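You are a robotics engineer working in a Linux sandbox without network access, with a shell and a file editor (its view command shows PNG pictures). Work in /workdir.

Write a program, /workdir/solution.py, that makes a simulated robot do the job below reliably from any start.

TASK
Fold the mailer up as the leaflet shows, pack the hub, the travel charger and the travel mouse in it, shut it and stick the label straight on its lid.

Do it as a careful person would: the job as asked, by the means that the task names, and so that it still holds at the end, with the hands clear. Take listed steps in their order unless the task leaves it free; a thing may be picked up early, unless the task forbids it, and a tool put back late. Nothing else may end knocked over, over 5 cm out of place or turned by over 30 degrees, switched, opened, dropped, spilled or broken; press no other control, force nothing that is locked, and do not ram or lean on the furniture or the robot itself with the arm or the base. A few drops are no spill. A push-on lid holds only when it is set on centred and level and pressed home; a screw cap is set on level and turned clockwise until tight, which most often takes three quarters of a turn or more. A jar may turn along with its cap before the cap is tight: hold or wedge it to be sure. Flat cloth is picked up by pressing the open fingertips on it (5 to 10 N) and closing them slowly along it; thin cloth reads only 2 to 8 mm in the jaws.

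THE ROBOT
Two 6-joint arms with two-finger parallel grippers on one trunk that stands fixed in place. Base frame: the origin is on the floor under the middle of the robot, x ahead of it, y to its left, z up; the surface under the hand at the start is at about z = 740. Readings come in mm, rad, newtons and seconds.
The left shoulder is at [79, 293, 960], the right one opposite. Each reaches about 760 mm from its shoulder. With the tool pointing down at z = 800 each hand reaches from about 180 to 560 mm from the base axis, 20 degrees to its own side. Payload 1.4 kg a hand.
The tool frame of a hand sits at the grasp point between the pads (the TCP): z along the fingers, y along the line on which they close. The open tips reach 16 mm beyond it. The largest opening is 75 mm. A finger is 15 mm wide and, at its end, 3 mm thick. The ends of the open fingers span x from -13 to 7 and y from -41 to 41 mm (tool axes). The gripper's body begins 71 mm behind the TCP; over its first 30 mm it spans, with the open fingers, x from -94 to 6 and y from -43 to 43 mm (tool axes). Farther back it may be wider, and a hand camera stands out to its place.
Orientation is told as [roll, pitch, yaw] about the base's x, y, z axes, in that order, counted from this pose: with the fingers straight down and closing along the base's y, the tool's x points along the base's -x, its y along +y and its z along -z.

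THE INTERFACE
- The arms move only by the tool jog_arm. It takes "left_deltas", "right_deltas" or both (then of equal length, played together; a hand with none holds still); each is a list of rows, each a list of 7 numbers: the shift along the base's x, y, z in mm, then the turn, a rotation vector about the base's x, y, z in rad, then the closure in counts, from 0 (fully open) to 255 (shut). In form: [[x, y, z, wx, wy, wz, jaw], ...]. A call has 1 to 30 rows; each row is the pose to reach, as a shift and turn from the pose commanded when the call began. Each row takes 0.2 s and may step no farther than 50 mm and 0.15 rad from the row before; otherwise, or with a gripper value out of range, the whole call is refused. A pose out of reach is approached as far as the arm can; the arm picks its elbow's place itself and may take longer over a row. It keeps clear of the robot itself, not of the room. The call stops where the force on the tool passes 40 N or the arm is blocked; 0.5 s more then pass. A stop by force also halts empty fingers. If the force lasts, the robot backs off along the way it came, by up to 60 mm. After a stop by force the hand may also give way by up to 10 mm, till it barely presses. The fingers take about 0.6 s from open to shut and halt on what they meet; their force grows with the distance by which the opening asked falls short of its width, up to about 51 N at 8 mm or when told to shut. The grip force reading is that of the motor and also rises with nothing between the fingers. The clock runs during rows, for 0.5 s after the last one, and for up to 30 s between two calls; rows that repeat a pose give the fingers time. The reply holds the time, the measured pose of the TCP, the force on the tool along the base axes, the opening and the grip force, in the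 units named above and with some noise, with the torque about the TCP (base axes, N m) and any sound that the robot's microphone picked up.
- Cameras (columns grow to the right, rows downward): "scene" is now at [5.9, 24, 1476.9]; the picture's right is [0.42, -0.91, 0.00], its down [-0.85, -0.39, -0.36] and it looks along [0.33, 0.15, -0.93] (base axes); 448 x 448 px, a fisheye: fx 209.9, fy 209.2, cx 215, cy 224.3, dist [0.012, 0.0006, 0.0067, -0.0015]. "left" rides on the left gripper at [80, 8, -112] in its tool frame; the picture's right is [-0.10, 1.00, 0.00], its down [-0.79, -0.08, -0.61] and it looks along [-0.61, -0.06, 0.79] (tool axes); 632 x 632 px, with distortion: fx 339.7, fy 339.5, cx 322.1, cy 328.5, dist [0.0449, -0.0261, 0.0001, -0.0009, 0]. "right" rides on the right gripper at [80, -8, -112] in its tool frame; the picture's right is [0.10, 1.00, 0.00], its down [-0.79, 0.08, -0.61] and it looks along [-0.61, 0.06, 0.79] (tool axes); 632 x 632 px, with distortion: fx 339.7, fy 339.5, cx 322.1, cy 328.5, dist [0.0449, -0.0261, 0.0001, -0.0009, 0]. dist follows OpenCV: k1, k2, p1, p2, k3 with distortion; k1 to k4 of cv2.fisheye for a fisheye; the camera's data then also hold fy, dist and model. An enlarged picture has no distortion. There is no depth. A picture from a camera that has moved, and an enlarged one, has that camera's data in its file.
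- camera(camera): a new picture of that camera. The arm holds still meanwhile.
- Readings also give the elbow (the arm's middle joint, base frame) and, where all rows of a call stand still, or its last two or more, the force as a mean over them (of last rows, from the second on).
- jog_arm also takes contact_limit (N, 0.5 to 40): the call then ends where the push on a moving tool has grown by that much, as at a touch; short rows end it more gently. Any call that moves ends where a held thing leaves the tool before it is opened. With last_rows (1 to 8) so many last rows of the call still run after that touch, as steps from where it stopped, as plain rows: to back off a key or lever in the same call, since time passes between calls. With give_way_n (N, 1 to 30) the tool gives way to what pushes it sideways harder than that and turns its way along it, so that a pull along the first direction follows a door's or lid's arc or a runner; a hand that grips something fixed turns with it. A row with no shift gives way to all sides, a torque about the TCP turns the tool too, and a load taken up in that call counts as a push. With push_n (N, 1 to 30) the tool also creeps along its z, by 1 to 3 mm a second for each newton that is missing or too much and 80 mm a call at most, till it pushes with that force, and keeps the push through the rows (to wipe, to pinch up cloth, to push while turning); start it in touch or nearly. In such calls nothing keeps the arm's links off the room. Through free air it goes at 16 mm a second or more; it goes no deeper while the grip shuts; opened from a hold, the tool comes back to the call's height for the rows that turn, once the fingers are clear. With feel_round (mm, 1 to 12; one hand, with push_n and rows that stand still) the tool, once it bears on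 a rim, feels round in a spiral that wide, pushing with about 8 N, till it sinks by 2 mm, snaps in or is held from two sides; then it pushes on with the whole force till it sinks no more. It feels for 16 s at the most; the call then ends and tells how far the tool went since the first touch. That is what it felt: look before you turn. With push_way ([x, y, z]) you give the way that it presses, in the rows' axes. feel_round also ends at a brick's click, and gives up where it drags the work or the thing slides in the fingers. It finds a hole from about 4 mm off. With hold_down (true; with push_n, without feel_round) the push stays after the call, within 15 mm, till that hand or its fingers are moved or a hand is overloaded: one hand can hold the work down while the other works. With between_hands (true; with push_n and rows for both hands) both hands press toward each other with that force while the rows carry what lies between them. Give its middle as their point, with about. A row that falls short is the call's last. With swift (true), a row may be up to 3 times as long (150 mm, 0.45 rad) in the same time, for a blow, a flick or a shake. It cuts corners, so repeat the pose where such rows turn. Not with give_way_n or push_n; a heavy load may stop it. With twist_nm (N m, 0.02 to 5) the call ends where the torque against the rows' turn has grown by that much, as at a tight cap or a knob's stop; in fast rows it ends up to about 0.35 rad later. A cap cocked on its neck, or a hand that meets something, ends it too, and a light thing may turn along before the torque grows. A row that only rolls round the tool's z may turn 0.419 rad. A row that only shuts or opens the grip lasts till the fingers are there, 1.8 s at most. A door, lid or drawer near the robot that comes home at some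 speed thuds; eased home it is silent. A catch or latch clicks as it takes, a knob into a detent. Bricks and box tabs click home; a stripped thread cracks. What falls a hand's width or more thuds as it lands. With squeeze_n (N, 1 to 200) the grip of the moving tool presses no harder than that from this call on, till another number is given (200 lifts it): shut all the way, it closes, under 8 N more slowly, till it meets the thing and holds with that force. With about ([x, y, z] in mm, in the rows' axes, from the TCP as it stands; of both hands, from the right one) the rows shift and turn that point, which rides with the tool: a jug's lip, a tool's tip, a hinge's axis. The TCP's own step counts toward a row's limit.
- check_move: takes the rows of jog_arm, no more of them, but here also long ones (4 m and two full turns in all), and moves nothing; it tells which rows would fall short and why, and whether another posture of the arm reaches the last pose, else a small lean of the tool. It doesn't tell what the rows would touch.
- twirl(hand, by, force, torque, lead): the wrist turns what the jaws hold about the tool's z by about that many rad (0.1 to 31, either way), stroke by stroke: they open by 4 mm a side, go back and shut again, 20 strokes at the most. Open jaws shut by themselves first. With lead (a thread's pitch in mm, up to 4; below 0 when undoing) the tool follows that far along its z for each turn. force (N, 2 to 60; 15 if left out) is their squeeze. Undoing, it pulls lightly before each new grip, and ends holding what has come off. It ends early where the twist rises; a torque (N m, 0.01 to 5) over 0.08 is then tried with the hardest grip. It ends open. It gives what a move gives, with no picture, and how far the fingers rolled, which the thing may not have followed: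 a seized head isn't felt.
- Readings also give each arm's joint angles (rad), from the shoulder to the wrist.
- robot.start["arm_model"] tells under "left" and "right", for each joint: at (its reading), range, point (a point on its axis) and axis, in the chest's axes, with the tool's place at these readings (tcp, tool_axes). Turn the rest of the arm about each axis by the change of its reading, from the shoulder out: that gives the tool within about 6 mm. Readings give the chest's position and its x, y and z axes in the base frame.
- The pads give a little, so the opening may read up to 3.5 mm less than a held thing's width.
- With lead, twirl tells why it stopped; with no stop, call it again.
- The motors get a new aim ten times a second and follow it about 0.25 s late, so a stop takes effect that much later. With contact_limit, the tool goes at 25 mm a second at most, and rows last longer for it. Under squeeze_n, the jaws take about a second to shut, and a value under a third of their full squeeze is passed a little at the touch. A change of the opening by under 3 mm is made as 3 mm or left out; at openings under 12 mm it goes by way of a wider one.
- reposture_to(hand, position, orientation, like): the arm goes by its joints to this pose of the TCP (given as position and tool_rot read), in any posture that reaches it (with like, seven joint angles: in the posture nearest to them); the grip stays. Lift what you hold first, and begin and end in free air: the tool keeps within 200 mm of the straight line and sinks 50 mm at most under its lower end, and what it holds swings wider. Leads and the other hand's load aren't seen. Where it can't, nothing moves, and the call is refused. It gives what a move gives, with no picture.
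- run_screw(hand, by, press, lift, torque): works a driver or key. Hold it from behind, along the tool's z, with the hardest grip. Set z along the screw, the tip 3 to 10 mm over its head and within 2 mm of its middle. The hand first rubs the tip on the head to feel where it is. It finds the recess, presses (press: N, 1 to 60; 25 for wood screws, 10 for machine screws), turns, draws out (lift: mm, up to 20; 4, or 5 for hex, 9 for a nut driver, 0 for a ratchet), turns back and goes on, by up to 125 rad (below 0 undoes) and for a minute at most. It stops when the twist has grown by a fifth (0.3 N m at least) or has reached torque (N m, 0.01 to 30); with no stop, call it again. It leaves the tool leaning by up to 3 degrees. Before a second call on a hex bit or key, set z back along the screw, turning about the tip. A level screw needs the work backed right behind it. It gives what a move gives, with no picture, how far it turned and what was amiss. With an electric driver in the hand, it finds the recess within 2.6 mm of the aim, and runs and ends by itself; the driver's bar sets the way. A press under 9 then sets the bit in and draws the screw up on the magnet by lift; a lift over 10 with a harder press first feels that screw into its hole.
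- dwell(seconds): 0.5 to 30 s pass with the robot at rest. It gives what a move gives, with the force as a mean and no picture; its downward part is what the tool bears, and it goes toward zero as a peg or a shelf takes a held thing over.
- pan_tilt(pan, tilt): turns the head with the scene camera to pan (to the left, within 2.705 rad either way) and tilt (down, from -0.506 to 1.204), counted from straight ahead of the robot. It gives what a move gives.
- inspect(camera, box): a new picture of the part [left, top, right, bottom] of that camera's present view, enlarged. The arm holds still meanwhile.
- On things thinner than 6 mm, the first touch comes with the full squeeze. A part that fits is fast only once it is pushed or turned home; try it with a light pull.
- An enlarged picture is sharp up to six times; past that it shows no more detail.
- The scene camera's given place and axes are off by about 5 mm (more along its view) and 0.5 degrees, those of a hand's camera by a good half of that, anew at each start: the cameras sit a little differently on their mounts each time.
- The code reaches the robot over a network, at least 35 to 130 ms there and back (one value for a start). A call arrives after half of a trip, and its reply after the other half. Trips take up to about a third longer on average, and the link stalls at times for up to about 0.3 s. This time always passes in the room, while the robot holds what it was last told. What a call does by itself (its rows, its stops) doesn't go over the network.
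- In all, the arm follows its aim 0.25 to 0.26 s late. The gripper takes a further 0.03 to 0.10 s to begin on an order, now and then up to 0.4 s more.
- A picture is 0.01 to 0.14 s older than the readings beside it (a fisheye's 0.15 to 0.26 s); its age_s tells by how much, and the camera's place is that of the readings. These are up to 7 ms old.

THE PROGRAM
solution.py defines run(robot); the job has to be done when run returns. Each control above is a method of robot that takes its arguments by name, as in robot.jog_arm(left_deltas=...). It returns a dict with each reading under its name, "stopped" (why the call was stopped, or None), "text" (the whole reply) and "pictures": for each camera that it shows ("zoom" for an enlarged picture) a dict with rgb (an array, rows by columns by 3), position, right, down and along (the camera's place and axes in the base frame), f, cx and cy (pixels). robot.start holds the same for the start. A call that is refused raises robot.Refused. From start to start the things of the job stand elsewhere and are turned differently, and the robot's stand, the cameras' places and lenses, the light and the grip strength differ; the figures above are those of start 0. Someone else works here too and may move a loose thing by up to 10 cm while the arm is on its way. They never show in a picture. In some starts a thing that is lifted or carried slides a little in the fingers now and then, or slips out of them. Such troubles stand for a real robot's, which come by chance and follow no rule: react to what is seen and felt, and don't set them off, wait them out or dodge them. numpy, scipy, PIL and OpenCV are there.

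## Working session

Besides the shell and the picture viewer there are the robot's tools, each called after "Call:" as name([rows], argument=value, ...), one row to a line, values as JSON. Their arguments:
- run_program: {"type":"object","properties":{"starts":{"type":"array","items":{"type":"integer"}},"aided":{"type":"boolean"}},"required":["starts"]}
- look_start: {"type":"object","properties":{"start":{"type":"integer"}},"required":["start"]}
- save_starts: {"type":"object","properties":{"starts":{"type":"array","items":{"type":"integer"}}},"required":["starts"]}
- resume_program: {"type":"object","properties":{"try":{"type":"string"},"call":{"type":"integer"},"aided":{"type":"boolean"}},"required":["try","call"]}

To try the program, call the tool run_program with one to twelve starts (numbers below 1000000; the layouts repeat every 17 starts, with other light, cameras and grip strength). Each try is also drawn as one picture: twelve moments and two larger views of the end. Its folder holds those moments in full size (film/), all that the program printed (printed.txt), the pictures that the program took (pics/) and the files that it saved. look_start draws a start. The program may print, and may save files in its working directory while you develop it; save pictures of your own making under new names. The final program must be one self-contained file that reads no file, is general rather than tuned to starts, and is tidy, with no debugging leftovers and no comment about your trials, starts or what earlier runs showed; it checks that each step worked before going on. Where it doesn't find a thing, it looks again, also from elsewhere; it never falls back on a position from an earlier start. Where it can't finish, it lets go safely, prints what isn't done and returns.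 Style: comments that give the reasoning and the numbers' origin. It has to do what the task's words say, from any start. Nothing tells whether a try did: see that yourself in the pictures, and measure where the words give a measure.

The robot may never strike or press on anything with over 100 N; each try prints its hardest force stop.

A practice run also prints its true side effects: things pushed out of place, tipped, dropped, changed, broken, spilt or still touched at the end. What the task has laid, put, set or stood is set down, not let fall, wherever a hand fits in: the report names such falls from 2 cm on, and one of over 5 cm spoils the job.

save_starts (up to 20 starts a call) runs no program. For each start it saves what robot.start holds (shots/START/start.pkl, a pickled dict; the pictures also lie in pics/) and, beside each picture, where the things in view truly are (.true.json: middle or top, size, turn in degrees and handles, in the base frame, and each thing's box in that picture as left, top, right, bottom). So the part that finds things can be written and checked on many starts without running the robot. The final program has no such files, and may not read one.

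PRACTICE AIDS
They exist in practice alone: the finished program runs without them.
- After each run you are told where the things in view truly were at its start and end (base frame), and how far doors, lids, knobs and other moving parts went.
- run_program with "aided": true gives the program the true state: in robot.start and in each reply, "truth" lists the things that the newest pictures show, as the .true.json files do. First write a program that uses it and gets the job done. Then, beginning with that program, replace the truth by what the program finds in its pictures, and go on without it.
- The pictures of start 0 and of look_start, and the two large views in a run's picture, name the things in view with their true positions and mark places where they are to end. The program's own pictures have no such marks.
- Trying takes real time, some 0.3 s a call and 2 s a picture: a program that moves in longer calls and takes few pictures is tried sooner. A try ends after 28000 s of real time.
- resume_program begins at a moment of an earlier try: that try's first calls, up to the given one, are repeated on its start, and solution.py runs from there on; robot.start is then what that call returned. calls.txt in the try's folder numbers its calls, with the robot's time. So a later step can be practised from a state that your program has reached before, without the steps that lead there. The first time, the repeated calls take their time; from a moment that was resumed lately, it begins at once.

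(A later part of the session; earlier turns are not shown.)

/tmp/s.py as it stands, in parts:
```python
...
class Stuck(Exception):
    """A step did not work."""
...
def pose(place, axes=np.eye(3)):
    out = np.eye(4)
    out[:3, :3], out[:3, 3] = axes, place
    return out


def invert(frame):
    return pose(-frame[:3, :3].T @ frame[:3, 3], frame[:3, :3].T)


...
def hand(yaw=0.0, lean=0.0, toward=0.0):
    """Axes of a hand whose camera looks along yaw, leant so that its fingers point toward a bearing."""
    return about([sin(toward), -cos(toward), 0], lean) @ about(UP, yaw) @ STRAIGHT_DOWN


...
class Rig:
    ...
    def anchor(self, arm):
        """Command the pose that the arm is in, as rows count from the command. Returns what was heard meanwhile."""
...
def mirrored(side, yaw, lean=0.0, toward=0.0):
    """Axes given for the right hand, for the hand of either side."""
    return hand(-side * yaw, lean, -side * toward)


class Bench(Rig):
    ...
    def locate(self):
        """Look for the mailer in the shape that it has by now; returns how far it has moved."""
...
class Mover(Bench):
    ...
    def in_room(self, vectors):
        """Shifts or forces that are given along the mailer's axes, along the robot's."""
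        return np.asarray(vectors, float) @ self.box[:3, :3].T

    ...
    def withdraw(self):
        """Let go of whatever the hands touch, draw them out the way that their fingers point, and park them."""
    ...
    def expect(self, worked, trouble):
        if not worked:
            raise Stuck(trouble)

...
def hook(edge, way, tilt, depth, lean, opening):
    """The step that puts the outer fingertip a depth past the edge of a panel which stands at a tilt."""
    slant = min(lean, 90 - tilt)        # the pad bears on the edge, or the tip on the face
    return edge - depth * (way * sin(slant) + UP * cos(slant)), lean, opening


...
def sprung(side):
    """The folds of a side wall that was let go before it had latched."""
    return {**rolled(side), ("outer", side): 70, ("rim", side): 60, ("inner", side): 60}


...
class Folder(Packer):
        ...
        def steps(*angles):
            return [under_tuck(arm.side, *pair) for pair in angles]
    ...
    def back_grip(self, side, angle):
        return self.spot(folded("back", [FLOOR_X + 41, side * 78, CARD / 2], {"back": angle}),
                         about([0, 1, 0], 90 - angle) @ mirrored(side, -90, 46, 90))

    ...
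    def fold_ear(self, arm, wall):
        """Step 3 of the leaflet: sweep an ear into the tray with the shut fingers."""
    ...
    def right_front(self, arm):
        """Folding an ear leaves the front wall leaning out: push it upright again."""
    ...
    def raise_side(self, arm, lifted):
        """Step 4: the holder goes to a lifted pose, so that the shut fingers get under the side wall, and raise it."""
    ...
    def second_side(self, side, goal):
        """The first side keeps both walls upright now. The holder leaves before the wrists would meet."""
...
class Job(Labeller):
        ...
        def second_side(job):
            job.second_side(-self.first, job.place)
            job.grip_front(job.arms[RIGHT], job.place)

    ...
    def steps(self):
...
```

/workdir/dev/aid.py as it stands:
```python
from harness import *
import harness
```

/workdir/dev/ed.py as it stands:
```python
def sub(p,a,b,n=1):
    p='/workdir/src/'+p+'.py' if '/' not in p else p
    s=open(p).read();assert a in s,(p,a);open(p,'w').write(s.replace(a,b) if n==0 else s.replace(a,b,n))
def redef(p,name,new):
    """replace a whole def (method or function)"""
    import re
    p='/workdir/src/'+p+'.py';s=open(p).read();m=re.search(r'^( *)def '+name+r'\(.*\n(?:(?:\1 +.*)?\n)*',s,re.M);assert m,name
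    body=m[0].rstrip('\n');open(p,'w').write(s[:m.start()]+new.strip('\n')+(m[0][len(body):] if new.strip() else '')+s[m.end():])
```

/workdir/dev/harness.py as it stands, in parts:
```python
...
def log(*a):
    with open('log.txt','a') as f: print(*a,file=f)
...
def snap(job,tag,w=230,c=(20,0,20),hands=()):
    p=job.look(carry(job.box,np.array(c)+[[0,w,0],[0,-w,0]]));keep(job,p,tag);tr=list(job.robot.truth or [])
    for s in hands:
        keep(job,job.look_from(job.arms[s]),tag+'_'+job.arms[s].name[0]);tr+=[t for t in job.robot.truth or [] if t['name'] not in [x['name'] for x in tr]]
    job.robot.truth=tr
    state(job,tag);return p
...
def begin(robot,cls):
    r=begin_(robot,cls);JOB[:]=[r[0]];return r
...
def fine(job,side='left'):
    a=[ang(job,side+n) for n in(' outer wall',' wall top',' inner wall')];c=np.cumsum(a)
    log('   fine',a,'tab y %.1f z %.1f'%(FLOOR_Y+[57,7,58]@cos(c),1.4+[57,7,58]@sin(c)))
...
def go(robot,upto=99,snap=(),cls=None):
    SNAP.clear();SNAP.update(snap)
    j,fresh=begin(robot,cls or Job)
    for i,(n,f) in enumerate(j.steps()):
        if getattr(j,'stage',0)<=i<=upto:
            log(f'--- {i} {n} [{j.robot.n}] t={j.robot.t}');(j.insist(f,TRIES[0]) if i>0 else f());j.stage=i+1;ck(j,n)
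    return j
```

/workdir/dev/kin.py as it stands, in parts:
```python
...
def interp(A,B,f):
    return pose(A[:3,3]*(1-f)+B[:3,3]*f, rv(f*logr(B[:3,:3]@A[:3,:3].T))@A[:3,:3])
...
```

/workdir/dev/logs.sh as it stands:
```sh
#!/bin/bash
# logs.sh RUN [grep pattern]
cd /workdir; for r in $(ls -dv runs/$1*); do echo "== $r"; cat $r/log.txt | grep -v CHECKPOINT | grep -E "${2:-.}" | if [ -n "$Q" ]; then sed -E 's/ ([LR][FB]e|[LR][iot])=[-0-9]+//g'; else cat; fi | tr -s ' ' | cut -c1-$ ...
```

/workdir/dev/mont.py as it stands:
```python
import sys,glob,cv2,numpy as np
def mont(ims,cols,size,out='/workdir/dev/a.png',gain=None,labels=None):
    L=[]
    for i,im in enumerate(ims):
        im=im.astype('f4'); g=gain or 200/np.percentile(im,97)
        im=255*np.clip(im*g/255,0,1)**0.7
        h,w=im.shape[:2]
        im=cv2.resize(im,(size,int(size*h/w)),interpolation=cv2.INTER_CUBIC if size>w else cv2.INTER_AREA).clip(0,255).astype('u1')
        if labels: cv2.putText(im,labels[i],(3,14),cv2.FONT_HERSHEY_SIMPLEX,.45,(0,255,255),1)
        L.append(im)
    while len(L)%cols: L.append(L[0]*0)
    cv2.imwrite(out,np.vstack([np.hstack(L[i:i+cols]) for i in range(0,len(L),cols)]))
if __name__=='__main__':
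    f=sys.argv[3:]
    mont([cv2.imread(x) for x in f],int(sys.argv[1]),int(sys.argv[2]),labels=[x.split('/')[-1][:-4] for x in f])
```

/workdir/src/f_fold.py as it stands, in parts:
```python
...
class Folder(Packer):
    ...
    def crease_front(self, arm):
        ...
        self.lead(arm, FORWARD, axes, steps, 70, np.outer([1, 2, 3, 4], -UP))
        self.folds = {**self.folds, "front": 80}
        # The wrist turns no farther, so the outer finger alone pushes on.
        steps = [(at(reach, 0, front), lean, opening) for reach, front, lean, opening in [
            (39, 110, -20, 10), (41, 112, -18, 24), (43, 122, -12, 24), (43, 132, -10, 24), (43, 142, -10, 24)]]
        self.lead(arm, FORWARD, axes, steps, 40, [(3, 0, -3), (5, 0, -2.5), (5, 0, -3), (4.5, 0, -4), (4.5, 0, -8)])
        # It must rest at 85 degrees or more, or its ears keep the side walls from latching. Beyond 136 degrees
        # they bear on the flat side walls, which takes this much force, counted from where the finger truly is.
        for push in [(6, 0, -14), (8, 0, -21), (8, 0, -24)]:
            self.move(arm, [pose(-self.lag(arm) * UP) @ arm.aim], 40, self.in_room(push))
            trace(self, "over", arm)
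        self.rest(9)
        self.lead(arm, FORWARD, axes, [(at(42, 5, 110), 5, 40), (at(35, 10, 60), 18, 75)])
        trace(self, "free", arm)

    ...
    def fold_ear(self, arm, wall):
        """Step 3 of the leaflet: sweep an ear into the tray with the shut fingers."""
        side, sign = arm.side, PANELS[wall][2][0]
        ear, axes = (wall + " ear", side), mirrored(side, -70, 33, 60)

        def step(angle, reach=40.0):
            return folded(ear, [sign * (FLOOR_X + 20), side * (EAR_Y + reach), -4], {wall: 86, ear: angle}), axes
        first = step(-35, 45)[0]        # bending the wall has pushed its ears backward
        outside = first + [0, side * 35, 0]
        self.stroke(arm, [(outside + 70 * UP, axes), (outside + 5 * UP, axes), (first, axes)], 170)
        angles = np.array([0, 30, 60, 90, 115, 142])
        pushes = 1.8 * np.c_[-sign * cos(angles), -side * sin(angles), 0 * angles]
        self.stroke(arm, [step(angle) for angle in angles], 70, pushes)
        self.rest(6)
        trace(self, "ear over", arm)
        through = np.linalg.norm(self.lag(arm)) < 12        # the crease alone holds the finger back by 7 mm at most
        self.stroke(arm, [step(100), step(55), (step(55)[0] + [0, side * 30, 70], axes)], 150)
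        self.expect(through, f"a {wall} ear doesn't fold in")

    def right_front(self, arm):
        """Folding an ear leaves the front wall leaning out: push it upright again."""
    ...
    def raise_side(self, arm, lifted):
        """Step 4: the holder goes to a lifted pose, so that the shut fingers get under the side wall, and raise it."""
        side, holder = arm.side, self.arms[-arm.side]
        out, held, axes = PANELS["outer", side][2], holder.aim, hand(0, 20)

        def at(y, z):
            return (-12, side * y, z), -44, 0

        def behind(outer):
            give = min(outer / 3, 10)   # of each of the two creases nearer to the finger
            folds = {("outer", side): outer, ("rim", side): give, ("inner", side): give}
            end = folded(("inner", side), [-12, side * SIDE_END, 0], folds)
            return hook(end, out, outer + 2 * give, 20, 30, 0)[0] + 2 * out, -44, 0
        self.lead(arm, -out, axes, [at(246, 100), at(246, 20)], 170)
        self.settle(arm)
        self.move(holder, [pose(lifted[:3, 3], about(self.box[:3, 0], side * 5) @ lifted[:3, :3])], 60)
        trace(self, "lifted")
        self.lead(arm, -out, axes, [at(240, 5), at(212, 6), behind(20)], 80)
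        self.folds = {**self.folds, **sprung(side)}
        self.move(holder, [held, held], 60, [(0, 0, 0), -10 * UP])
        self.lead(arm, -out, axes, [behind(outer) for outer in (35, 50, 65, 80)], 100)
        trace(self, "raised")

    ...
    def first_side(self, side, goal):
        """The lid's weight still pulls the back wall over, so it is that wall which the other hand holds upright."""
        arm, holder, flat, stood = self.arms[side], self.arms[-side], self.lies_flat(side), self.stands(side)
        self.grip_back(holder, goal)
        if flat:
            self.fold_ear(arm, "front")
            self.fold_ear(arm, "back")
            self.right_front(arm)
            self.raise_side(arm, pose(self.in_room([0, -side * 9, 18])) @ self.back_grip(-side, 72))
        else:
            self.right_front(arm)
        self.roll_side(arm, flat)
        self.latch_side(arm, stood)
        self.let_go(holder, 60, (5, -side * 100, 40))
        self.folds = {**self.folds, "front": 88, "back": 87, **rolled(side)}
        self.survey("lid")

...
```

View /workdir/dev/a.png

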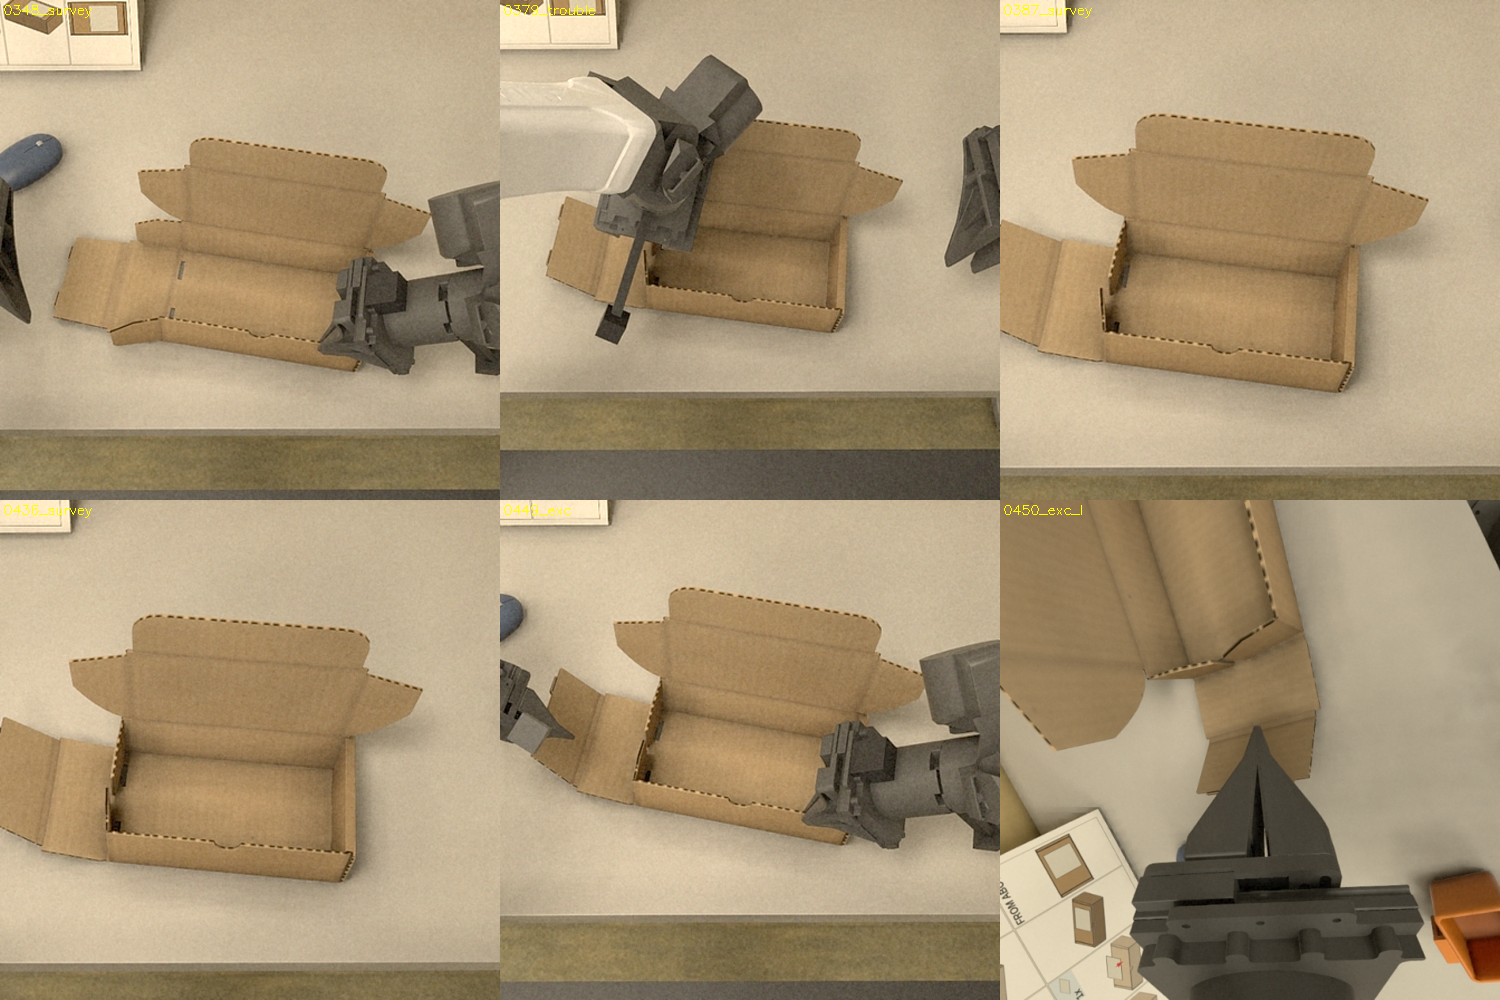

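```bash
cd /workdir; cat > solution.py <<'E'
import sys;sys.path.insert(0,'/workdir/dev')
from aid import *
TRIES[0]=1
class J(Job):
    def lead(self,arm,way,axes,steps,speed=70.,push=(0,0,0)):
        if steps[0][1]==-44 and len(steps)>2 and steps[0][2]==0:
            for s in steps:
                super().lead(arm,way,axes,[s],speed,push);snap(self,'r',hands=(RIGHT,));fine(self);log('tip',(invert(self.box)@arm.tip)[:3,3])
            return ''
        return super().lead(arm,way,axes,steps,speed,push)
    def roll_side(self,*a): raise Stuck('end')
@safe
def run(robot): go(robot,upto=5,cls=J)
E
grep -B12 -A4 "trouble" runs/110_start128/log.txt | tr -s ' ' | cut -c1-150 | grep -v "ear over"; grep -B2 -A2 "passed its" runs/110_start134/log.txt | tr -s ' '| cut -c1-150
```

```text
[296] righted: box 353,-9,741 h0 B=86 F=92 Lw=-2 RBe=84 RFe=85 lid=7 | r off [-8.7 -0.7 -0.2] F [-6 -3 7] g0.0
[301] lifted: box 353,-11,762 h0 TILT 4 B=71 Lw=-2 lid=7
[304] raised: box 352,-7,742 h0 B=86 F~84 Lw=-2 RBe=88 RFe=88 Ri=6 Ro=80 Rt=7
[305] roll: box 353,-7,741 h0 B=86 F=85 Lw=-2 RBe=89 RFe=89 Ri=50 Ro=89 Rt=93 | r off [-1.7 3.5 2.1] F [-2 0 2] g37.2
 # 307 stopped in row 5 (right hand): the held thing left the tool; the commanded pose is now the measured one
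[311] squeezed: box 353,-7,742 h1 B=87 F~85 Lw=-2 RBe=90 RFe=90 Ri=114 Ro=90 Rt=66 | r off [-0.9 2.7 3. ] F [-2 -4 1] g14.0
[312] down: box 352,-8,741 h0 B=86 F~85 Lw=-2 RBe=90 RFe=90 Ri=112 Ro=90 Rt=68 | r off [-3.2 2.1 -0.5] F [ 0 -2 8] g23.5
[314] squeezed: box 353,-8,742 h1 B=86 F~84 Lw=-2 RBe=90 RFe=90 Ri=115 Ro=90 Rt=65 | r off [-0.9 -0.2 3.4] F [-2 -3 4] g13.5
[315] down: box 353,-8,741 h1 B=87 F~84 Lw=-2 RBe=90 RFe=90 Ri=108 Ro=90 Rt=73 | r off [-2.3 1.8 1.5] F [-2 -2 16] g21.8
[317] squeezed: box 353,-9,742 h1 B=86 F~84 Lw=-2 RBe=90 RFe=90 Ri=108 Ro=90 Rt=72 | r off [-1.7 -1.5 3.4] F [-3 -6 4] g14.2
[318] down: box 352,-9,741 h0 B=87 F~84 Lw=-2 RBe=90 RFe=90 Ri=105 Ro=90 Rt=75 | r off [-4.3 0.9 1.2] F [ 0 -6 21] g21.8
[320] pressed: box 352,-9,742 h1 B=86 F~84 Lw=-2 RBe=90 RFe=90 Ri=103 Ro=90 Rt=76 | r off [-0. -0.8 1.8] F [2 4 0] g45.5
[323] trouble the side wall's tabs didn't click: box 352,-9,742 h1 B=86 F~84 Lw=-2 RBe=90 RFe=90 Ri=103 Ro=90 Rt=76 | l off [-4.1 -0.8 -4.5] F [ 1 2 1
[330] survey [351. -12.5 1. ] err[-0.1 -1.4 0.3] 0.98 lid:14 Router:89 Rrim:60 | box 351,-9,741 h1 F~84 Lw=-1 RFe=90 Ro=90 Rt=76
[336] survey [349.5 -24. 0.8] err[ 1.5 -0.9 0.1] 0.98 lid:13 | box 348,-21,742 h1 B=86 F=84 Lw=-1 lid=6 tuck=1
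[339] survey [354.5 -11. 0.4] err[ 0.4 -0.9 -0.3] 0.98 lid:13 | box 354,-8,742 h1 B=86 F=84 Lw=-1 lid=6 tuck=1
[339] back gripped: box 354,-8,742 h1 B=86 F=84 Lw=-1 lid=6 tuck=1 | l off [-2.4 1. -4.7] F [ 0 -1 6] g2.2
[267] note tight left [355.8 23.7] [221.8 8.8] 30
[282] dragged [374.6 -64.1 -86.7] [233.5 -10. 0. ]
 # 293 stopped in row 2 (left hand): the force on the tool passed its limit at 41 N (the readings are from after the stop); the commanded pose is now 
[300] dragged [319.4 -37.1 -58.9] [233.5 -10. 0. ]
[301] note tight left [392.6 95. ] [228.6 135.4] 30
```

Call:
resume_program(try="110_start130", call=336, aided=true)

```text
start 130: the program ran to its end; ended at 578 s after 49 calls; force stops 0; side effects: kit box front is still touched; kit box left inner is still touched; picture: runs/111_start130/film.png
truly, at the start (base frame, mm): mailer middle [438.0, -112.0, 741.0], turned -58.0 degrees; hub middle [386.0, 141.0, 748.0], turned 24.0 degrees; mailer inside top [442.0, -109.0, 743.0], turned -58.0 degrees; travel charger middle [312.0, -460.0, 751.0], turned -16.0 degrees; travel mouse middle [544.0, 191.0, 752.0], turned -13.0 degrees; label middle [460.0, -405.0, 815.0], turned -118.0 degrees; mailer left front ear middle [301.0, -51.0, 741.0], turned to -0.0 degrees (shut 90.0, open 0.0); mailer left inner wall middle [334.0, 54.0, 741.0], turned to 0.0 degrees (shut 90.0, open 0.0); mailer left wall top middle [351.0, 27.0, 741.0], turned to 0.0 degrees (shut 90.0, open 0.0); mailer left outer wall middle [368.0, 0.0, 741.0], turned to -0.0 degrees (shut 90.0, open 0.0); mailer left back ear middle [443.0, 39.0, 741.0], turned to 0.0 degrees (shut 90.0, open 0.0); mailer front wall middle [367.0, -157.0, 741.0], turned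 to 0.0 degrees (shut 90.0, open 0.0); mailer right front ear middle [434.0, -262.0, 741.0], turned to -0.0 degrees (shut 90.0, open 0.0); mailer right outer wall middle [509.0, -223.0, 741.0], turned to -0.0 degrees (shut 90.0, open 0.0); mailer back wall middle [510.0, -66.0, 741.0], turned to -0.0 degrees (shut 90.0, open 0.0); mailer left lid wing middle [522.0, 74.0, 741.0], turned to 0.0 degrees (shut 90.0, open 0.0)
truly, at the end (base frame, mm): mailer middle [385.0, -58.0, 741.0], turned -100.0 degrees; hub middle [478.0, 325.0, 748.0], turned 3.0 degrees; mailer inside top [389.0, -58.0, 743.0], turned -100.0 degrees; travel charger middle [312.0, -460.0, 751.0], turned -16.0 degrees; travel mouse middle [579.0, 224.0, 752.0], turned -139.0 degrees; label middle [460.0, -405.0, 815.0], turned -118.0 degrees; mailer left inner wall middle [404.0, 52.0, 832.0], turned to 5.8 degrees (shut 90.0, open 0.0); mailer left wall top middle [404.0, 54.0, 801.0], turned to 9.5 degrees (shut 90.0, open 0.0); mailer right wall top middle [368.0, -156.0, 799.0], turned to 79.8 degrees (shut 90.0, open 0.0); mailer right inner wall middle [368.0, -153.0, 772.0], turned to 99.3 degrees (shut 90.0, open 0.0); mailer right outer wall middle [367.0, -160.0, 770.0], turned to 89.6 degrees (shut 90.0, open 0.0); mailer left lid wing middle [456.0, 44.0, 854.0], turned to -1.4 degrees (shut 90.0, open 0.0); mailer front wall middle [329.0, -48.0, 770.0], turned to 89.0 degrees (shut 90.0, open 0.0); mailer left outer wall middle [404.0, 49.0, 770.0], turned to 79.8 degrees (shut 90.0, open 0.0); mailer left front ear middle [371.0, 47.0, 769.0], turned to 88.6 degrees (shut 90.0, open 0.0); mailer left back ear middle [434.0, 36.0, 769.0], turned to 88.6 degrees (shut 90.0, open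 0.0)
truly, parts that move: mailer left front ear turns from 90 (shut) to 0 (open) degrees: -0 at the start, -18.3 to 135.7 on the way, 88.6 at the end; mailer left inner wall turns from 90 (shut) to 0 (open) degrees: 0 at the start, 0 to 13.5 on the way, 5.8 at the end; mailer left wall top turns from 90 (shut) to 0 (open) degrees: 0 at the start, -0.2 to 16.7 on the way, 9.5 at the end; mailer left outer wall turns from 90 (shut) to 0 (open) degrees: -0 at the start, -0.1 to 79.8 on the way, 79.8 at the end; mailer left back ear turns from 90 (shut) to 0 (open) degrees: 0 at the start, -5 to 141.9 on the way, 88.6 at the end; mailer front wall turns from 90 (shut) to 0 (open) degrees: 0 at the start, -0.8 to 151.6 on the way, 89 at the end; mailer right front ear turns from 90 (shut) to 0 (open) degrees: -0 at the start, -40 to 144.5 on the way, 89.5 at the end; mailer right outer wall turns from 90 (shut) to 0 (open) degrees: -0 at the start, -0.4 to 90.4 on the way, 89.6 at the end
```

```bash
cd /workdir; Q=1 W=120 dev/logs.sh 111 | tail -28; python dev/mont.py 4 380 runs/111_start130/snaps/*_r.png
```

```text
[360] lifted: box 382,-58,753 h-10 TILT 3 B~88 F=90
[363] r: box 382,-58,753 h-10 TILT 3 B~88 F=90
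 fine [0.7, -0.2, 0.2] tab y 225.2 z 2.9
tip [-12.5 242.6 4.9]
[366] r: box 382,-58,753 h-10 TILT 3 B~88 F=90
 fine [0.7, -0.2, 0.2] tab y 225.2 z 2.9
tip [-13.8 211.3 3.4]
[369] r: box 382,-59,753 h-10 TILT 3 B~88 F=90
 fine [9.2, 5.4, 4.8] tab y 220.9 z 31.5
tip [-11.3 204.8 33.1]
[373] r: box 385,-58,741 h-10 B~89 F=88
 fine [26.4, 16.7, 13.5] tab y 191.3 z 79.9
tip [-11.8 182.4 64.2]
[376] r: box 385,-58,741 h-10 F=89 Lw=-1
 fine [46.4, 11.6, 7.8] tab y 170.0 z 101.5
tip [-11.8 161.4 80.1]
[379] r: box 385,-58,741 h-10 F=89 Lw=-1
 fine [63.8, 10.3, 6.6] tab y 139.7 z 116.5
tip [-12.4 137. 91.2]
[382] r: box 385,-58,741 h-10 F=89 Lw=-1
 fine [79.8, 9.5, 5.8] tab y 108.2 z 122.3
tip [-12.6 112. 96.5]
[382] raised: box 385,-58,741 h-10 F=89 Lw=-1
EXC Stuck('end') [('sol', 13), ('har', 148), ('e_m', 130), ('i_j', 97), ('f_f', 392), ('sol', 11)]
[385] exc: box 385,-58,741 h-10 F=89 Lw=-1
[385] exc: box 385,-58,741 h-10 F=89 Lw=-1 | l off [-0.6 1.6 -2.8] F [ 0 1 -1] g0.0 | r off [-1.4 1.9 -0.5] F [-1 -2 12]
[array([-12.6, 112. , 96.5]), array([-58.3, -63.3, 42.5])]
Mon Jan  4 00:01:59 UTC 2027
```

```bash
cd /workdir; grep -E "over:|free:" runs/110_start128/log.txt | head -5 | tr -s ' ' | cut -c1-150; grep -A9 "^\[339\] back" runs/110_start128/log.txt | tr -s ' ' | cut -c1-150; for d in runs/110_* runs/107_* runs/105_*; do echo $(basename $d) $(( ${d##*start} % 17 )) $(grep -m1 "\] roll:" $d/log.txt | grep -oE " [BF][=~][0-9]+") $(sed -n '/^--- 4/,/^--- 5/p' $d/log.txt | grep -c "down:"); done | paste - - - -
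```

```text
[252] over: box 361,-7,741 h0 B~0 F=135 RFe=-1 | r off [-3.4 -2.4 -5.9] F [-6 -1 4] g24.2
[253] over: box 361,-7,741 h0 B~0 F=139 RFe=-4 | r off [-2.8 -3.1 -3.8] F [-4 1 16] g24.2
[254] over: box 361,-7,741 h0 B~0 F=140 RFe=-7 | r off [-6.3 -5.4 -4.5] F [-3 4 18] g24.5
[256] free: box 362,-7,752 h0 TILT 10 B=10 F=84 Lo=2 RFe=-1 Ro=2 | r off [-1.3 -1.4 -2.1] F [ 1 2 -1] g74.5
[272] back over: box 356,-10,741 h0 B~138 F=84 LBe=-5 RFe=-1 lid=19 tuck=1 | r off [ 3.3 -0.1 -0.9] F [1 0 2] g0.0
[339] back gripped: box 354,-8,742 h1 B=86 F=84 Lw=-1 lid=6 tuck=1 | l off [-2.4 1. -4.7] F [ 0 -1 6] g2.2
[342] righted: box 354,-8,741 h1 B=86 F=91 Lw=-1 RFe=90 Ri=103 Ro=90 Rt=76 | r off [-7.5 -1.8 3. ] F [-6 -3 7] g0.0
[345] roll: box 354,-7,742 h1 B~86 F~91 Lw=-1 RBe=90 RFe=90 Ri=103 Ro=90 Rt=76 | r off [-1.2 0.3 1.7] F [-1 -1 0] g38.0
[348] squeezed: box 354,-7,742 h1 B~86 F~87 Lw=-1 RBe=90 RFe=90 Ri=109 Ro=90 Rt=71 | r off [-1.5 2.5 2.7] F [-2 -3 4] g14.0
[349] down: box 354,-7,742 h0 B=86 F~86 Lw=-1 RBe=90 RFe=90 Ri=104 Ro=90 Rt=76 | r off [-5.2 3. -1.8] F [ 1 -5 9] g23.5
[351] squeezed: box 354,-7,742 h1 B~86 F~85 Lw=-1 RBe=90 RFe=90 Ri=108 Ro=90 Rt=72 | r off [-0.7 1. 3.3] F [-2 -4 5] g13.8
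 # 352 heard: click, click
[352] down: box 354,-7,741 h1 B~86 F~85 Lw=-1 RBe=90 RFe=90 Ri=101 Ro=90 Rt=80 | r off [-1.4 2.2 0.8] F [-2 -4 13] g22.2
[353] pressed: box 354,-7,742 h1 TILT 1 B~87 F~88 Lw=-1 RBe=90 RFe=90 Ri=100 Ro=90 Rt=79 | r off [ 0.6 -0.8 2. ] F [1 2 0] g43.8
[358] survey [354.5 -10.5 0.6] err[ 0.4 -1.4 -0.1] 0.98 lid:8 | box 354,-7,741 h1 F~88 Lw=-1 RFe=90 Ro=90 Rt=79
110_start107 5 B=87 F=88 1	110_start114 12 B=86 F=87 1	110_start123 4 B=87 F=89 1	110_start125 6 B=86 F=87 1
110_start127 8 B=86 F=90 1	110_start128 9 B=86 F=85 5	110_start130 11 B~87 F=88 1	110_start132 13 B=86 F=87 1
110_start134 15 B~87 F=87 1	110_start135 16 B=86 F=88 1	110_start141 5 B=87 F~88 1	110_start148 12 B~86 F=88 1
107_start107 5 0	107_start108 6 B=86 F=87 1	107_start110 8 B=87 F=88 1	107_start114 12 0
107_start120 1 B=86 F=87 1	107_start121 2 B=87 F=87 1	107_start122 3 B=86 F=89 1	107_start124 5 B=87 F=89 1
107_start126 7 B~86 F=88 1	107_start129 10 B=86 F=87 1	107_start131 12 B=86 F~88 1	107_start133 14 B=86 F=88 1
105_start106 4 B=86 F=89 1	105_start107 5 0	105_start108 6 B=86 F=87 1	105_start110 8 B=86 F=88 1
105_start111 9 B=86 F=87 1	105_start112 10 B=86 F=88 1	105_start113 11 B=86 F=89 1	105_start114 12 B=86 F~87 1
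105_start115 13 B=86 F=88 1	105_start117 15 B~87 F~88 1	105_start118 16 B~87 F=88 1	105_start119 0 B=86 F=88 1
```

```bash
cd /workdir; for d in runs/110_* runs/107_* runs/105_start111; do echo $(basename $d) $(( ${d##*start} % 17 )) $(grep "\] over:" $d/log.txt | sed -n 3p | sed -E 's/.* (F[=~][0-9]+).*\|/\1/; s/ g.*//') $(grep -m1 "\] free:" $d/log.txt | grep -oE " F[=~][0-9]+") $(grep -m1 "\] roll:" $d/log.txt | grep -oE " F[=~][0-9]+"); done | paste - -
```

```text
110_start107 5 F=144 r off [-1.2 -0.3 -1.9] F [-5 1 23] F=90 F=88	110_start114 12 F=142 r off [-5.3 -0.6 -2.3] F [-5 3 23] F=88 F=87
110_start123 4 F=144 r off [-1.7 -2.2 -2. ] F [-3 2 24] F=90 F=89	110_start125 6 F=143 r off [-0. -3.3 -1.7] F [-2 3 21] F=88 F=87
110_start127 8 F=144 r off [-3.9 -1.8 -1.8] F [-2 2 24] F=90 F=90	110_start128 9 F=140 r off [-6.3 -5.4 -4.5] F [-3 4 18] F=84 F=85
110_start130 11 F=144 r off [-2.3 -1. -2. ] F [-3 2 26] F=90 F=88	110_start132 13 F=143 l off [-3.8 2.5 -2.3] F [-2 -3 20] F=88 F=87
110_start134 15 F=144 r off [-4.4 -4.3 -3.2] F [-3 2 26] F=89 F=87	110_start135 16 F=144 r off [-1.1 -1.7 -1.8] F [-2 2 23] F=89 F=88
110_start141 5 F=144 r off [-1.5 -2.1 -2.3] F [-3 2 23] F=89 F~88	110_start148 12 F=144 r off [-0. -0. -1.8] F [-4 3 23] F=89 F=88
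107_start107 5 F=144 r off [-2.4 -1.1 -2. ] F [-3 3 26] F=90	107_start108 6 F=143 r off [ 1.4 -2.6 -2.1] F [-4 3 20] F=88 F=87
107_start110 8 F=143 r off [-1.4 -2. -2.4] F [-3 1 22] F=88 F=88	107_start114 12
107_start120 1 F=143 l off [-6.4 6. -3.3] F [-4 -3 22] F=88 F=87	107_start121 2 F=143 r off [-1.1 0.2 -2.5] F [-2 3 21] F=88 F=87
107_start122 3 F=144 r off [ 0.5 -0.7 -1.6] F [-4 2 23] F=89 F=89	107_start124 5 F=145 r off [-0.2 -1.2 -2.9] F [-1 3 22] F=90 F=89
107_start126 7 F=144 r off [ 2.5 -2.1 -1.8] F [-2 2 22] F=90 F=88	107_start129 10 F=142 r off [-4.1 -1.1 -1.4] F [-3 3 21] F=88 F=87
107_start131 12 F=144 r off [-0.6 -0.5 -2. ] F [-4 1 24] F=90 F~88	107_start133 14 F=144 r off [-4. -2. -2.9] F [-2 4 26] F=88 F=88
105_start111 9 F=143 r off [-3.8 -3.7 -3.1] F [-3 3 22] F=88 F=87	
```

```bash
cd /workdir/dev; cat > p1.py <<'E'
from ed import *
sub('f_fold','[(6, 0, -14), (8, 0, -21), (8, 0, -24)]','[(7, 0, -14), (10, 0, -20), (11, 0, -23)]')
sub('f_fold','''        out, held, axes = PANELS["outer", side][2], holder.aim, hand(0, 20)
''','''        out, held, axes = PANELS["outer", side][2], holder.aim, hand(0, 20)
        kink = max(0, self.folds.get(("rim", side), 0) + self.folds.get(("inner", side), 0))
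''')
sub('f_fold','''            give = min(outer / 3, 10)   # of each of the two creases nearer to the finger
''','''            give = kink / 2 + min(outer / 3, 8)         # of each of the two creases nearer to the finger
''')
sub('f_fold','''            return hook(end, out, outer + 2 * give, 20, 30, 0)[0] + 2 * out, -44, 0
''','''            # At first the finger draws toward the wall's end: friction the other way would buckle it at those creases.
            depth = np.interp(outer, [20, 50, 80], [23, 17, 20])
            return hook(end, out, outer + 2 * give, depth, 30, 0)[0] + 2 * out, -44, 0
''')
sub('f_fold','''        ear, axes = (wall + " ear", side), mirrored(side, -70, 33, 60)
''','''        ear, axes = (wall + " ear", side), mirrored(side, -70, 33, 60)
        if ear in self.folds:
            return
''')
sub('f_fold','''        self.expect(through, f"a {wall} ear doesn't fold in")
''','''        self.expect(through, f"a {wall} ear doesn't fold in")
        self.folds = {**self.folds, ear: 82}
''')
sub('f_fold','''        if flat:
            self.fold_ear(arm, "front")
            self.fold_ear(arm, "back")
            self.right_front(arm)
            self.raise_side(arm, pose(self.in_room([0, -side * 9, 18])) @ self.back_grip(-side, 72))
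        else:
            self.right_front(arm)
''','''        self.fold_ear(arm, "front")
        self.fold_ear(arm, "back")
        self.right_front(arm)
        if flat:
            self.raise_side(arm, pose(self.in_room([0, -side * 9, 18])) @ self.back_grip(-side, 72))
''')
sub('f_fold','''        if flat:
            self.fold_ear(arm, "front")
            self.fold_ear(arm, "back")
            self.raise_side(arm, pose(14 * UP) @ holder.aim)
''','''        self.fold_ear(arm, "front")
        self.fold_ear(arm, "back")
        if flat:
            self.raise_side(arm, pose(21 * UP) @ holder.aim)
''')
E
python p1.py; cd ..; cat > solution.py <<'E'
import sys;sys.path.insert(0,'/workdir/dev')
from aid import *
TRIES[0]=1
class J(Job):
    def lead(self,arm,way,axes,steps,speed=70.,push=(0,0,0)):
        if steps[0][1]==-44 and len(steps)>2 and steps[0][2]==0:
            for s in ([steps] if len(steps)==3 else [[s] for s in steps]):
                super().lead(arm,way,axes,s,speed,push);snap(self,'r',hands=(RIGHT,));fine(self);log('tip',(invert(self.box)@arm.tip)[:3,3])
            return ''
        return super().lead(arm,way,axes,steps,speed,push)
@safe
def run(robot):
    if robot.start['t']<520: return go(robot,upto=5,cls=J)
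    j,_=begin(robot,J);j.place=np.array([376,-61.5,-10.6]);j.folds={**j.folds,**sprung(LEFT)}
    for a in j.arms.values(): a.goal=a.joints.copy();a.opening=a.gap;j.anchor(a)
    j.withdraw();j.locate();fine(j);j.second_side(LEFT,j.stations.second_side)
E
```

```text
(no output)
```

Call:
resume_program(try="110_start130", call=336, aided=true)

```text
start 130: the program crashed; ended at 597 s after 49 calls; force stops 0; side effects: none; picture: runs/112_start130/film.png
truly, at the start (base frame, mm): mailer middle [438.0, -112.0, 741.0], turned -58.0 degrees; hub middle [386.0, 141.0, 748.0], turned 24.0 degrees; mailer inside top [442.0, -109.0, 743.0], turned -58.0 degrees; travel charger middle [312.0, -460.0, 751.0], turned -16.0 degrees; travel mouse middle [544.0, 191.0, 752.0], turned -13.0 degrees; label middle [460.0, -405.0, 815.0], turned -118.0 degrees; mailer left front ear middle [301.0, -51.0, 741.0], turned to -0.0 degrees (shut 90.0, open 0.0); mailer left inner wall middle [334.0, 54.0, 741.0], turned to 0.0 degrees (shut 90.0, open 0.0); mailer left wall top middle [351.0, 27.0, 741.0], turned to 0.0 degrees (shut 90.0, open 0.0); mailer left outer wall middle [368.0, 0.0, 741.0], turned to -0.0 degrees (shut 90.0, open 0.0); mailer left back ear middle [443.0, 39.0, 741.0], turned to 0.0 degrees (shut 90.0, open 0.0); mailer front wall middle [367.0, -157.0, 741.0], turned to 0.0 degrees (shut 90.0, open 0.0); mailer right front ear middle [434.0, -262.0, 741.0], turned to -0.0 degrees (shut 90.0, open 0.0); mailer right outer wall middle [509.0, -223.0, 741.0], turned to -0.0 degrees (shut 90.0, open 0.0); mailer back wall middle [510.0, -66.0, 741.0], turned to -0.0 degrees (shut 90.0, open 0.0); mailer left lid wing middle [522.0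, 74.0, 741.0], turned to 0.0 degrees (shut 90.0, open 0.0)
truly, at the end (base frame, mm): mailer middle [385.0, -56.0, 741.0], turned -101.0 degrees; hub middle [478.0, 325.0, 748.0], turned 3.0 degrees; mailer inside top [389.0, -57.0, 743.0], turned -101.0 degrees; travel charger middle [312.0, -460.0, 751.0], turned -16.0 degrees; travel mouse middle [579.0, 224.0, 752.0], turned -139.0 degrees; label middle [460.0, -405.0, 815.0], turned -118.0 degrees; mailer right lid wing middle [415.0, -177.0, 854.0], turned to -0.5 degrees (shut 90.0, open 0.0); mailer right wall top middle [366.0, -154.0, 799.0], turned to 79.8 degrees (shut 90.0, open 0.0); mailer right outer wall middle [365.0, -157.0, 770.0], turned to 89.6 degrees (shut 90.0, open 0.0); mailer right inner wall middle [367.0, -150.0, 772.0], turned to 99.3 degrees (shut 90.0, open 0.0); mailer right front ear middle [335.0, -148.0, 769.0], turned to 89.5 degrees (shut 90.0, open 0.0); mailer right back ear middle [397.0, -160.0, 769.0], turned to 89.5 degrees (shut 90.0, open 0.0); mailer left wall top middle [404.0, 42.0, 799.0], turned to 80.9 degrees (shut 90.0, open 0.0); mailer left front ear middle [373.0, 48.0, 769.0], turned to 89.5 degrees (shut 90.0, open 0.0); mailer left outer wall middle [405.0, 46.0, 770.0], turned to 89.6 degrees (shut 90.0, open 0.0); mailer left inner wall middle [404.0, 39.0, 772.0], turned to 98.3 degrees (shut 90.0, open 0.0)
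truly, parts that move: mailer left front ear turns from 90 (shut) to 0 (open) degrees: -0 at the start, -18.3 to 135.1 on the way, 89.5 at the end; mailer left inner wall turns from 90 (shut) to 0 (open) degrees: 0 at the start, 0 to 107.2 on the way, 98.3 at the end; mailer left wall top turns from 90 (shut) to 0 (open) degrees: 0 at the start, -0.2 to 99.2 on the way, 80.9 at the end; mailer left outer wall turns from 90 (shut) to 0 (open) degrees: -0 at the start, -0 to 90.4 on the way, 89.6 at the end; mailer left back ear turns from 90 (shut) to 0 (open) degrees: 0 at the start, 0 to 142 on the way, 89.5 at the end; mailer front wall turns from 90 (shut) to 0 (open) degrees: 0 at the start, 0 to 90.2 on the way, 90.1 at the end; mailer right front ear turns from 90 (shut) to 0 (open) degrees: -0 at the start, -0 to 89.5 on the way, 89.5 at the end; mailer right outer wall turns from 90 (shut) to 0 (open) degrees: -0 at the start, -0 to 89.6 on the way, 89.6 at the end
Traceback (most recent call last):
  File "/workdir/dev/harness.py", line 82, in run
    try: f(robot)
         ~^^^^^^^
  File "solution.py", line 13, in run
    if robot.start['t']<520: return go(robot,upto=5,cls=J)
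                                    ~~^^^^^^^^^^^^^^^^^^^^
  File "/workdir/dev/harness.py", line 148, in go
    log(f'--- {i} {n} [{j.robot.n}] t={j.robot.t}');(j.insist(f,TRIES[0]) if i>0 else f());j.stage=i+1;ck(j,n)
                                                                                                       ~~^^^^^
  File "/workdir/dev/harness.py", line 53, in ck
    pickle.dump((job,r.n),open(f'/workdir/ck/{os.path.basename(os.getcwd())}_{r.n}_t{job.reply["t"]}.pkl','wb'));job.robot=r
    ~~~~~~~~~~~^^^^^^^^^^^^^^^^^^^^^^^^^^^^^^^^^^^^^^^^^^^^^^^^^^^^^^^^^^^^^^^^^^^^^^^^^^^^^^^^^^^^^^^^^^^^^^^^^
_pickle.PicklingError: Can't pickle <class '<run_path>.J'>: import of module '<run_path>' failed

During handling of the above exception, another exception occurred:

Traceback (most recent call last):
  File "/workdir/dev/harness.py", line 86, in run
    if JOB: snap(JOB[0],'exc',hands=SIDES);state(JOB[0],'exc',*JOB[0].arms.values());log([(invert(JOB[0].box)@a.tip)[:3,3] for a in JOB[0].arms.values()])
            ~~~~^^^^^^^^^^^^^^^^^^^^^^^^^^
  File "/workdir/dev/harness.py", line 40, in snap
    p=job.look(carry(job.box,np.array(c)+[[0,w,0],[0,-w,0]]));keep(job,p,tag);tr=list(job.robot.truth or [])
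  File "/workdir/src/c_arm.py", line 290, in look
    return Picture(self.robot.inspect(camera="scene", box=box)["pictures"]["zoom"], self.head.frame)
                   ^^^^^^^^^^^^^^^^^^
AttributeError: 'NoneType' object has no attribute 'inspect'
```

Call:
resume_program(try="110_start130", call=381, aided=true)

```text
start 130: the program ran to its end; ended at 610 s after 0 calls; force stops 0; side effects: none; picture: runs/113_start130/film.png
truly, at the start (base frame, mm): mailer middle [438.0, -112.0, 741.0], turned -58.0 degrees; hub middle [386.0, 141.0, 748.0], turned 24.0 degrees; mailer inside top [442.0, -109.0, 743.0], turned -58.0 degrees; travel charger middle [312.0, -460.0, 751.0], turned -16.0 degrees; travel mouse middle [544.0, 191.0, 752.0], turned -13.0 degrees; label middle [460.0, -405.0, 815.0], turned -118.0 degrees; mailer left front ear middle [301.0, -51.0, 741.0], turned to -0.0 degrees (shut 90.0, open 0.0); mailer left inner wall middle [334.0, 54.0, 741.0], turned to 0.0 degrees (shut 90.0, open 0.0); mailer left wall top middle [351.0, 27.0, 741.0], turned to 0.0 degrees (shut 90.0, open 0.0); mailer left outer wall middle [368.0, 0.0, 741.0], turned to -0.0 degrees (shut 90.0, open 0.0); mailer left back ear middle [443.0, 39.0, 741.0], turned to 0.0 degrees (shut 90.0, open 0.0); mailer front wall middle [367.0, -157.0, 741.0], turned to 0.0 degrees (shut 90.0, open 0.0); mailer right front ear middle [434.0, -262.0, 741.0], turned to -0.0 degrees (shut 90.0, open 0.0); mailer right outer wall middle [509.0, -223.0, 741.0], turned to -0.0 degrees (shut 90.0, open 0.0); mailer back wall middle [510.0, -66.0, 741.0], turned to -0.0 degrees (shut 90.0, open 0.0); mailer left lid wing middle [522.0, 74.0, 741.0], turned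 to 0.0 degrees (shut 90.0, open 0.0)
truly, at the end (base frame, mm): mailer middle [394.0, -61.0, 741.0], turned -103.0 degrees; hub middle [478.0, 325.0, 748.0], turned 3.0 degrees; mailer inside top [398.0, -62.0, 743.0], turned -103.0 degrees; travel charger middle [312.0, -460.0, 751.0], turned -16.0 degrees; travel mouse middle [579.0, 224.0, 752.0], turned -139.0 degrees; label middle [460.0, -405.0, 815.0], turned -118.0 degrees; mailer left wall top middle [416.0, 37.0, 799.0], turned to 87.0 degrees (shut 90.0, open 0.0); mailer left front ear middle [385.0, 44.0, 769.0], turned to 89.5 degrees (shut 90.0, open 0.0); mailer left inner wall middle [415.0, 33.0, 771.0], turned to 92.3 degrees (shut 90.0, open 0.0); mailer left outer wall middle [417.0, 40.0, 770.0], turned to 89.5 degrees (shut 90.0, open 0.0); mailer left back ear middle [447.0, 30.0, 769.0], turned to 89.5 degrees (shut 90.0, open 0.0); mailer left lid wing middle [471.0, 38.0, 854.0], turned to -1.3 degrees (shut 90.0, open 0.0); mailer right lid wing middle [421.0, -183.0, 854.0], turned to -0.5 degrees (shut 90.0, open 0.0); mailer front wall middle [339.0, -48.0, 770.0], turned to 89.5 degrees (shut 90.0, open 0.0); mailer lid middle [445.0, -72.0, 853.0], turned to 5.5 degrees (shut 90.0, open 0.0); mailer right wall top middle [372.0, -159.0, 799.0], turned to 79.8 degrees (shut 90.0, open 0.0)
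truly, parts that move: mailer left front ear turns from 90 (shut) to 0 (open) degrees: -0 at the start, -18.3 to 136.4 on the way, 89.5 at the end; mailer left inner wall turns from 90 (shut) to 0 (open) degrees: 0 at the start, 0 to 109.4 on the way, 92.3 at the end; mailer left wall top turns from 90 (shut) to 0 (open) degrees: 0 at the start, -0.2 to 99.5 on the way, 87 at the end; mailer left outer wall turns from 90 (shut) to 0 (open) degrees: -0 at the start, -0 to 90.5 on the way, 89.5 at the end; mailer left back ear turns from 90 (shut) to 0 (open) degrees: 0 at the start, 0 to 142.9 on the way, 89.5 at the end; mailer front wall turns from 90 (shut) to 0 (open) degrees: 0 at the start, 0 to 90.3 on the way, 89.5 at the end; mailer right front ear turns from 90 (shut) to 0 (open) degrees: -0 at the start, -0 to 89.5 on the way, 89.5 at the end; mailer right outer wall turns from 90 (shut) to 0 (open) degrees: -0 at the start, -0 to 89.6 on the way, 89.6 at the end
```

```bash
cd /workdir; for r in 112 113; do W=130 dev/logs.sh $r | sed -E 's/ (R[FB]e|R[iot])=[-0-9]+//g' | grep -v "\] r:\|ear over\|gripped"; done
```

```text
== runs/112_start130
RESUMED /workdir/ck/110_start130_336_t513.8.pkl 513.8
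--- 5 the second side wall [336] t=513.8
[342] survey [354.5 -20. 0.4] err[ 0.6 -0.8 0.3] 0.98 lid:8 | box 363,-14,742 h0 B~88 F=90 LFe=-18
[345] survey [375. -55. -9.6] err[ 1. -0.9 0.3] 0.99 lid:9 | box 383,-49,743 h-10 TILT 1 B=88 F=90
[357] lifted: box 381,-52,762 h-10 TILT 4 B~89 F=90
 fine [7.0, 4.5, 4.0] tab y 222.5 z 25.2
tip [-12.1 203.1 30.3]
 fine [22.8, 17.3, 13.4] tab y 195.6 z 74.6
tip [-12.3 185.3 58.3]
 fine [42.0, 16.2, 8.6] tab y 172.1 z 98.8
tip [-12.1 163.9 78.8]
 fine [60.5, 14.0, 6.8] tab y 141.9 z 115.1
tip [-12.9 139. 92.5]
 fine [76.7, 13.2, 6.1] tab y 110.3 z 121.6
tip [-13.1 113.5 95.5]
[373] raised: box 383,-53,741 h-10 F=90 LFe=88 Li=6 Lo=77 Lt=13 Lw=-2
[374] roll: box 383,-53,741 h-10 B~89 F=90 LBe=90 LFe=90 Li=45 Lo=90 Lt=99 | l off [-0.6 -3.8 -1.4] F [-2
[379] squeezed: box 385,-56,741 h-11 B=88 F=90 LBe=90 LFe=90 Li=107 Lo=90 Lt=73 Lw=-1 | l off [ 2.4 -3.8 1.3] F [ 0 -1 6] g1
 # 380 heard: click, click
[380] down: box 385,-56,741 h-11 B=88 F=90 LBe=90 LFe=90 Li=100 Lo=90 Lt=80 Lw=-1 | l off [ 1.6 -3.7 -1. ] F [ 0 2 12] g23.4
[381] pressed: box 385,-56,741 h-11 B~89 F=90 LBe=90 LFe=90 Li=98 Lo=90 Lt=81 Lw=-1 lid=6 | l off [-1.6 -0.1 -2. ] F [-2 1 0
[384] survey [378. -62. -11.2] err[ 2. -0.9 -0.3] 0.99 lid:8 | box 385,-56,741 h-11 B~89 F~90 LFe=90 Li=98 Lo=90 Lt=81 RFe=
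EXC PicklingError("Can't pickle <class '<run_path>.J'>: import of module '<run_path>' failed") [('sol', 13), ('har', 148), ('har',
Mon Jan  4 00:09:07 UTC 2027
== runs/113_start130
EXC EOFError('Ran out of input') [('sol', 14), ('har', 57), ('har', 62)]
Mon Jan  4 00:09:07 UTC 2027
```

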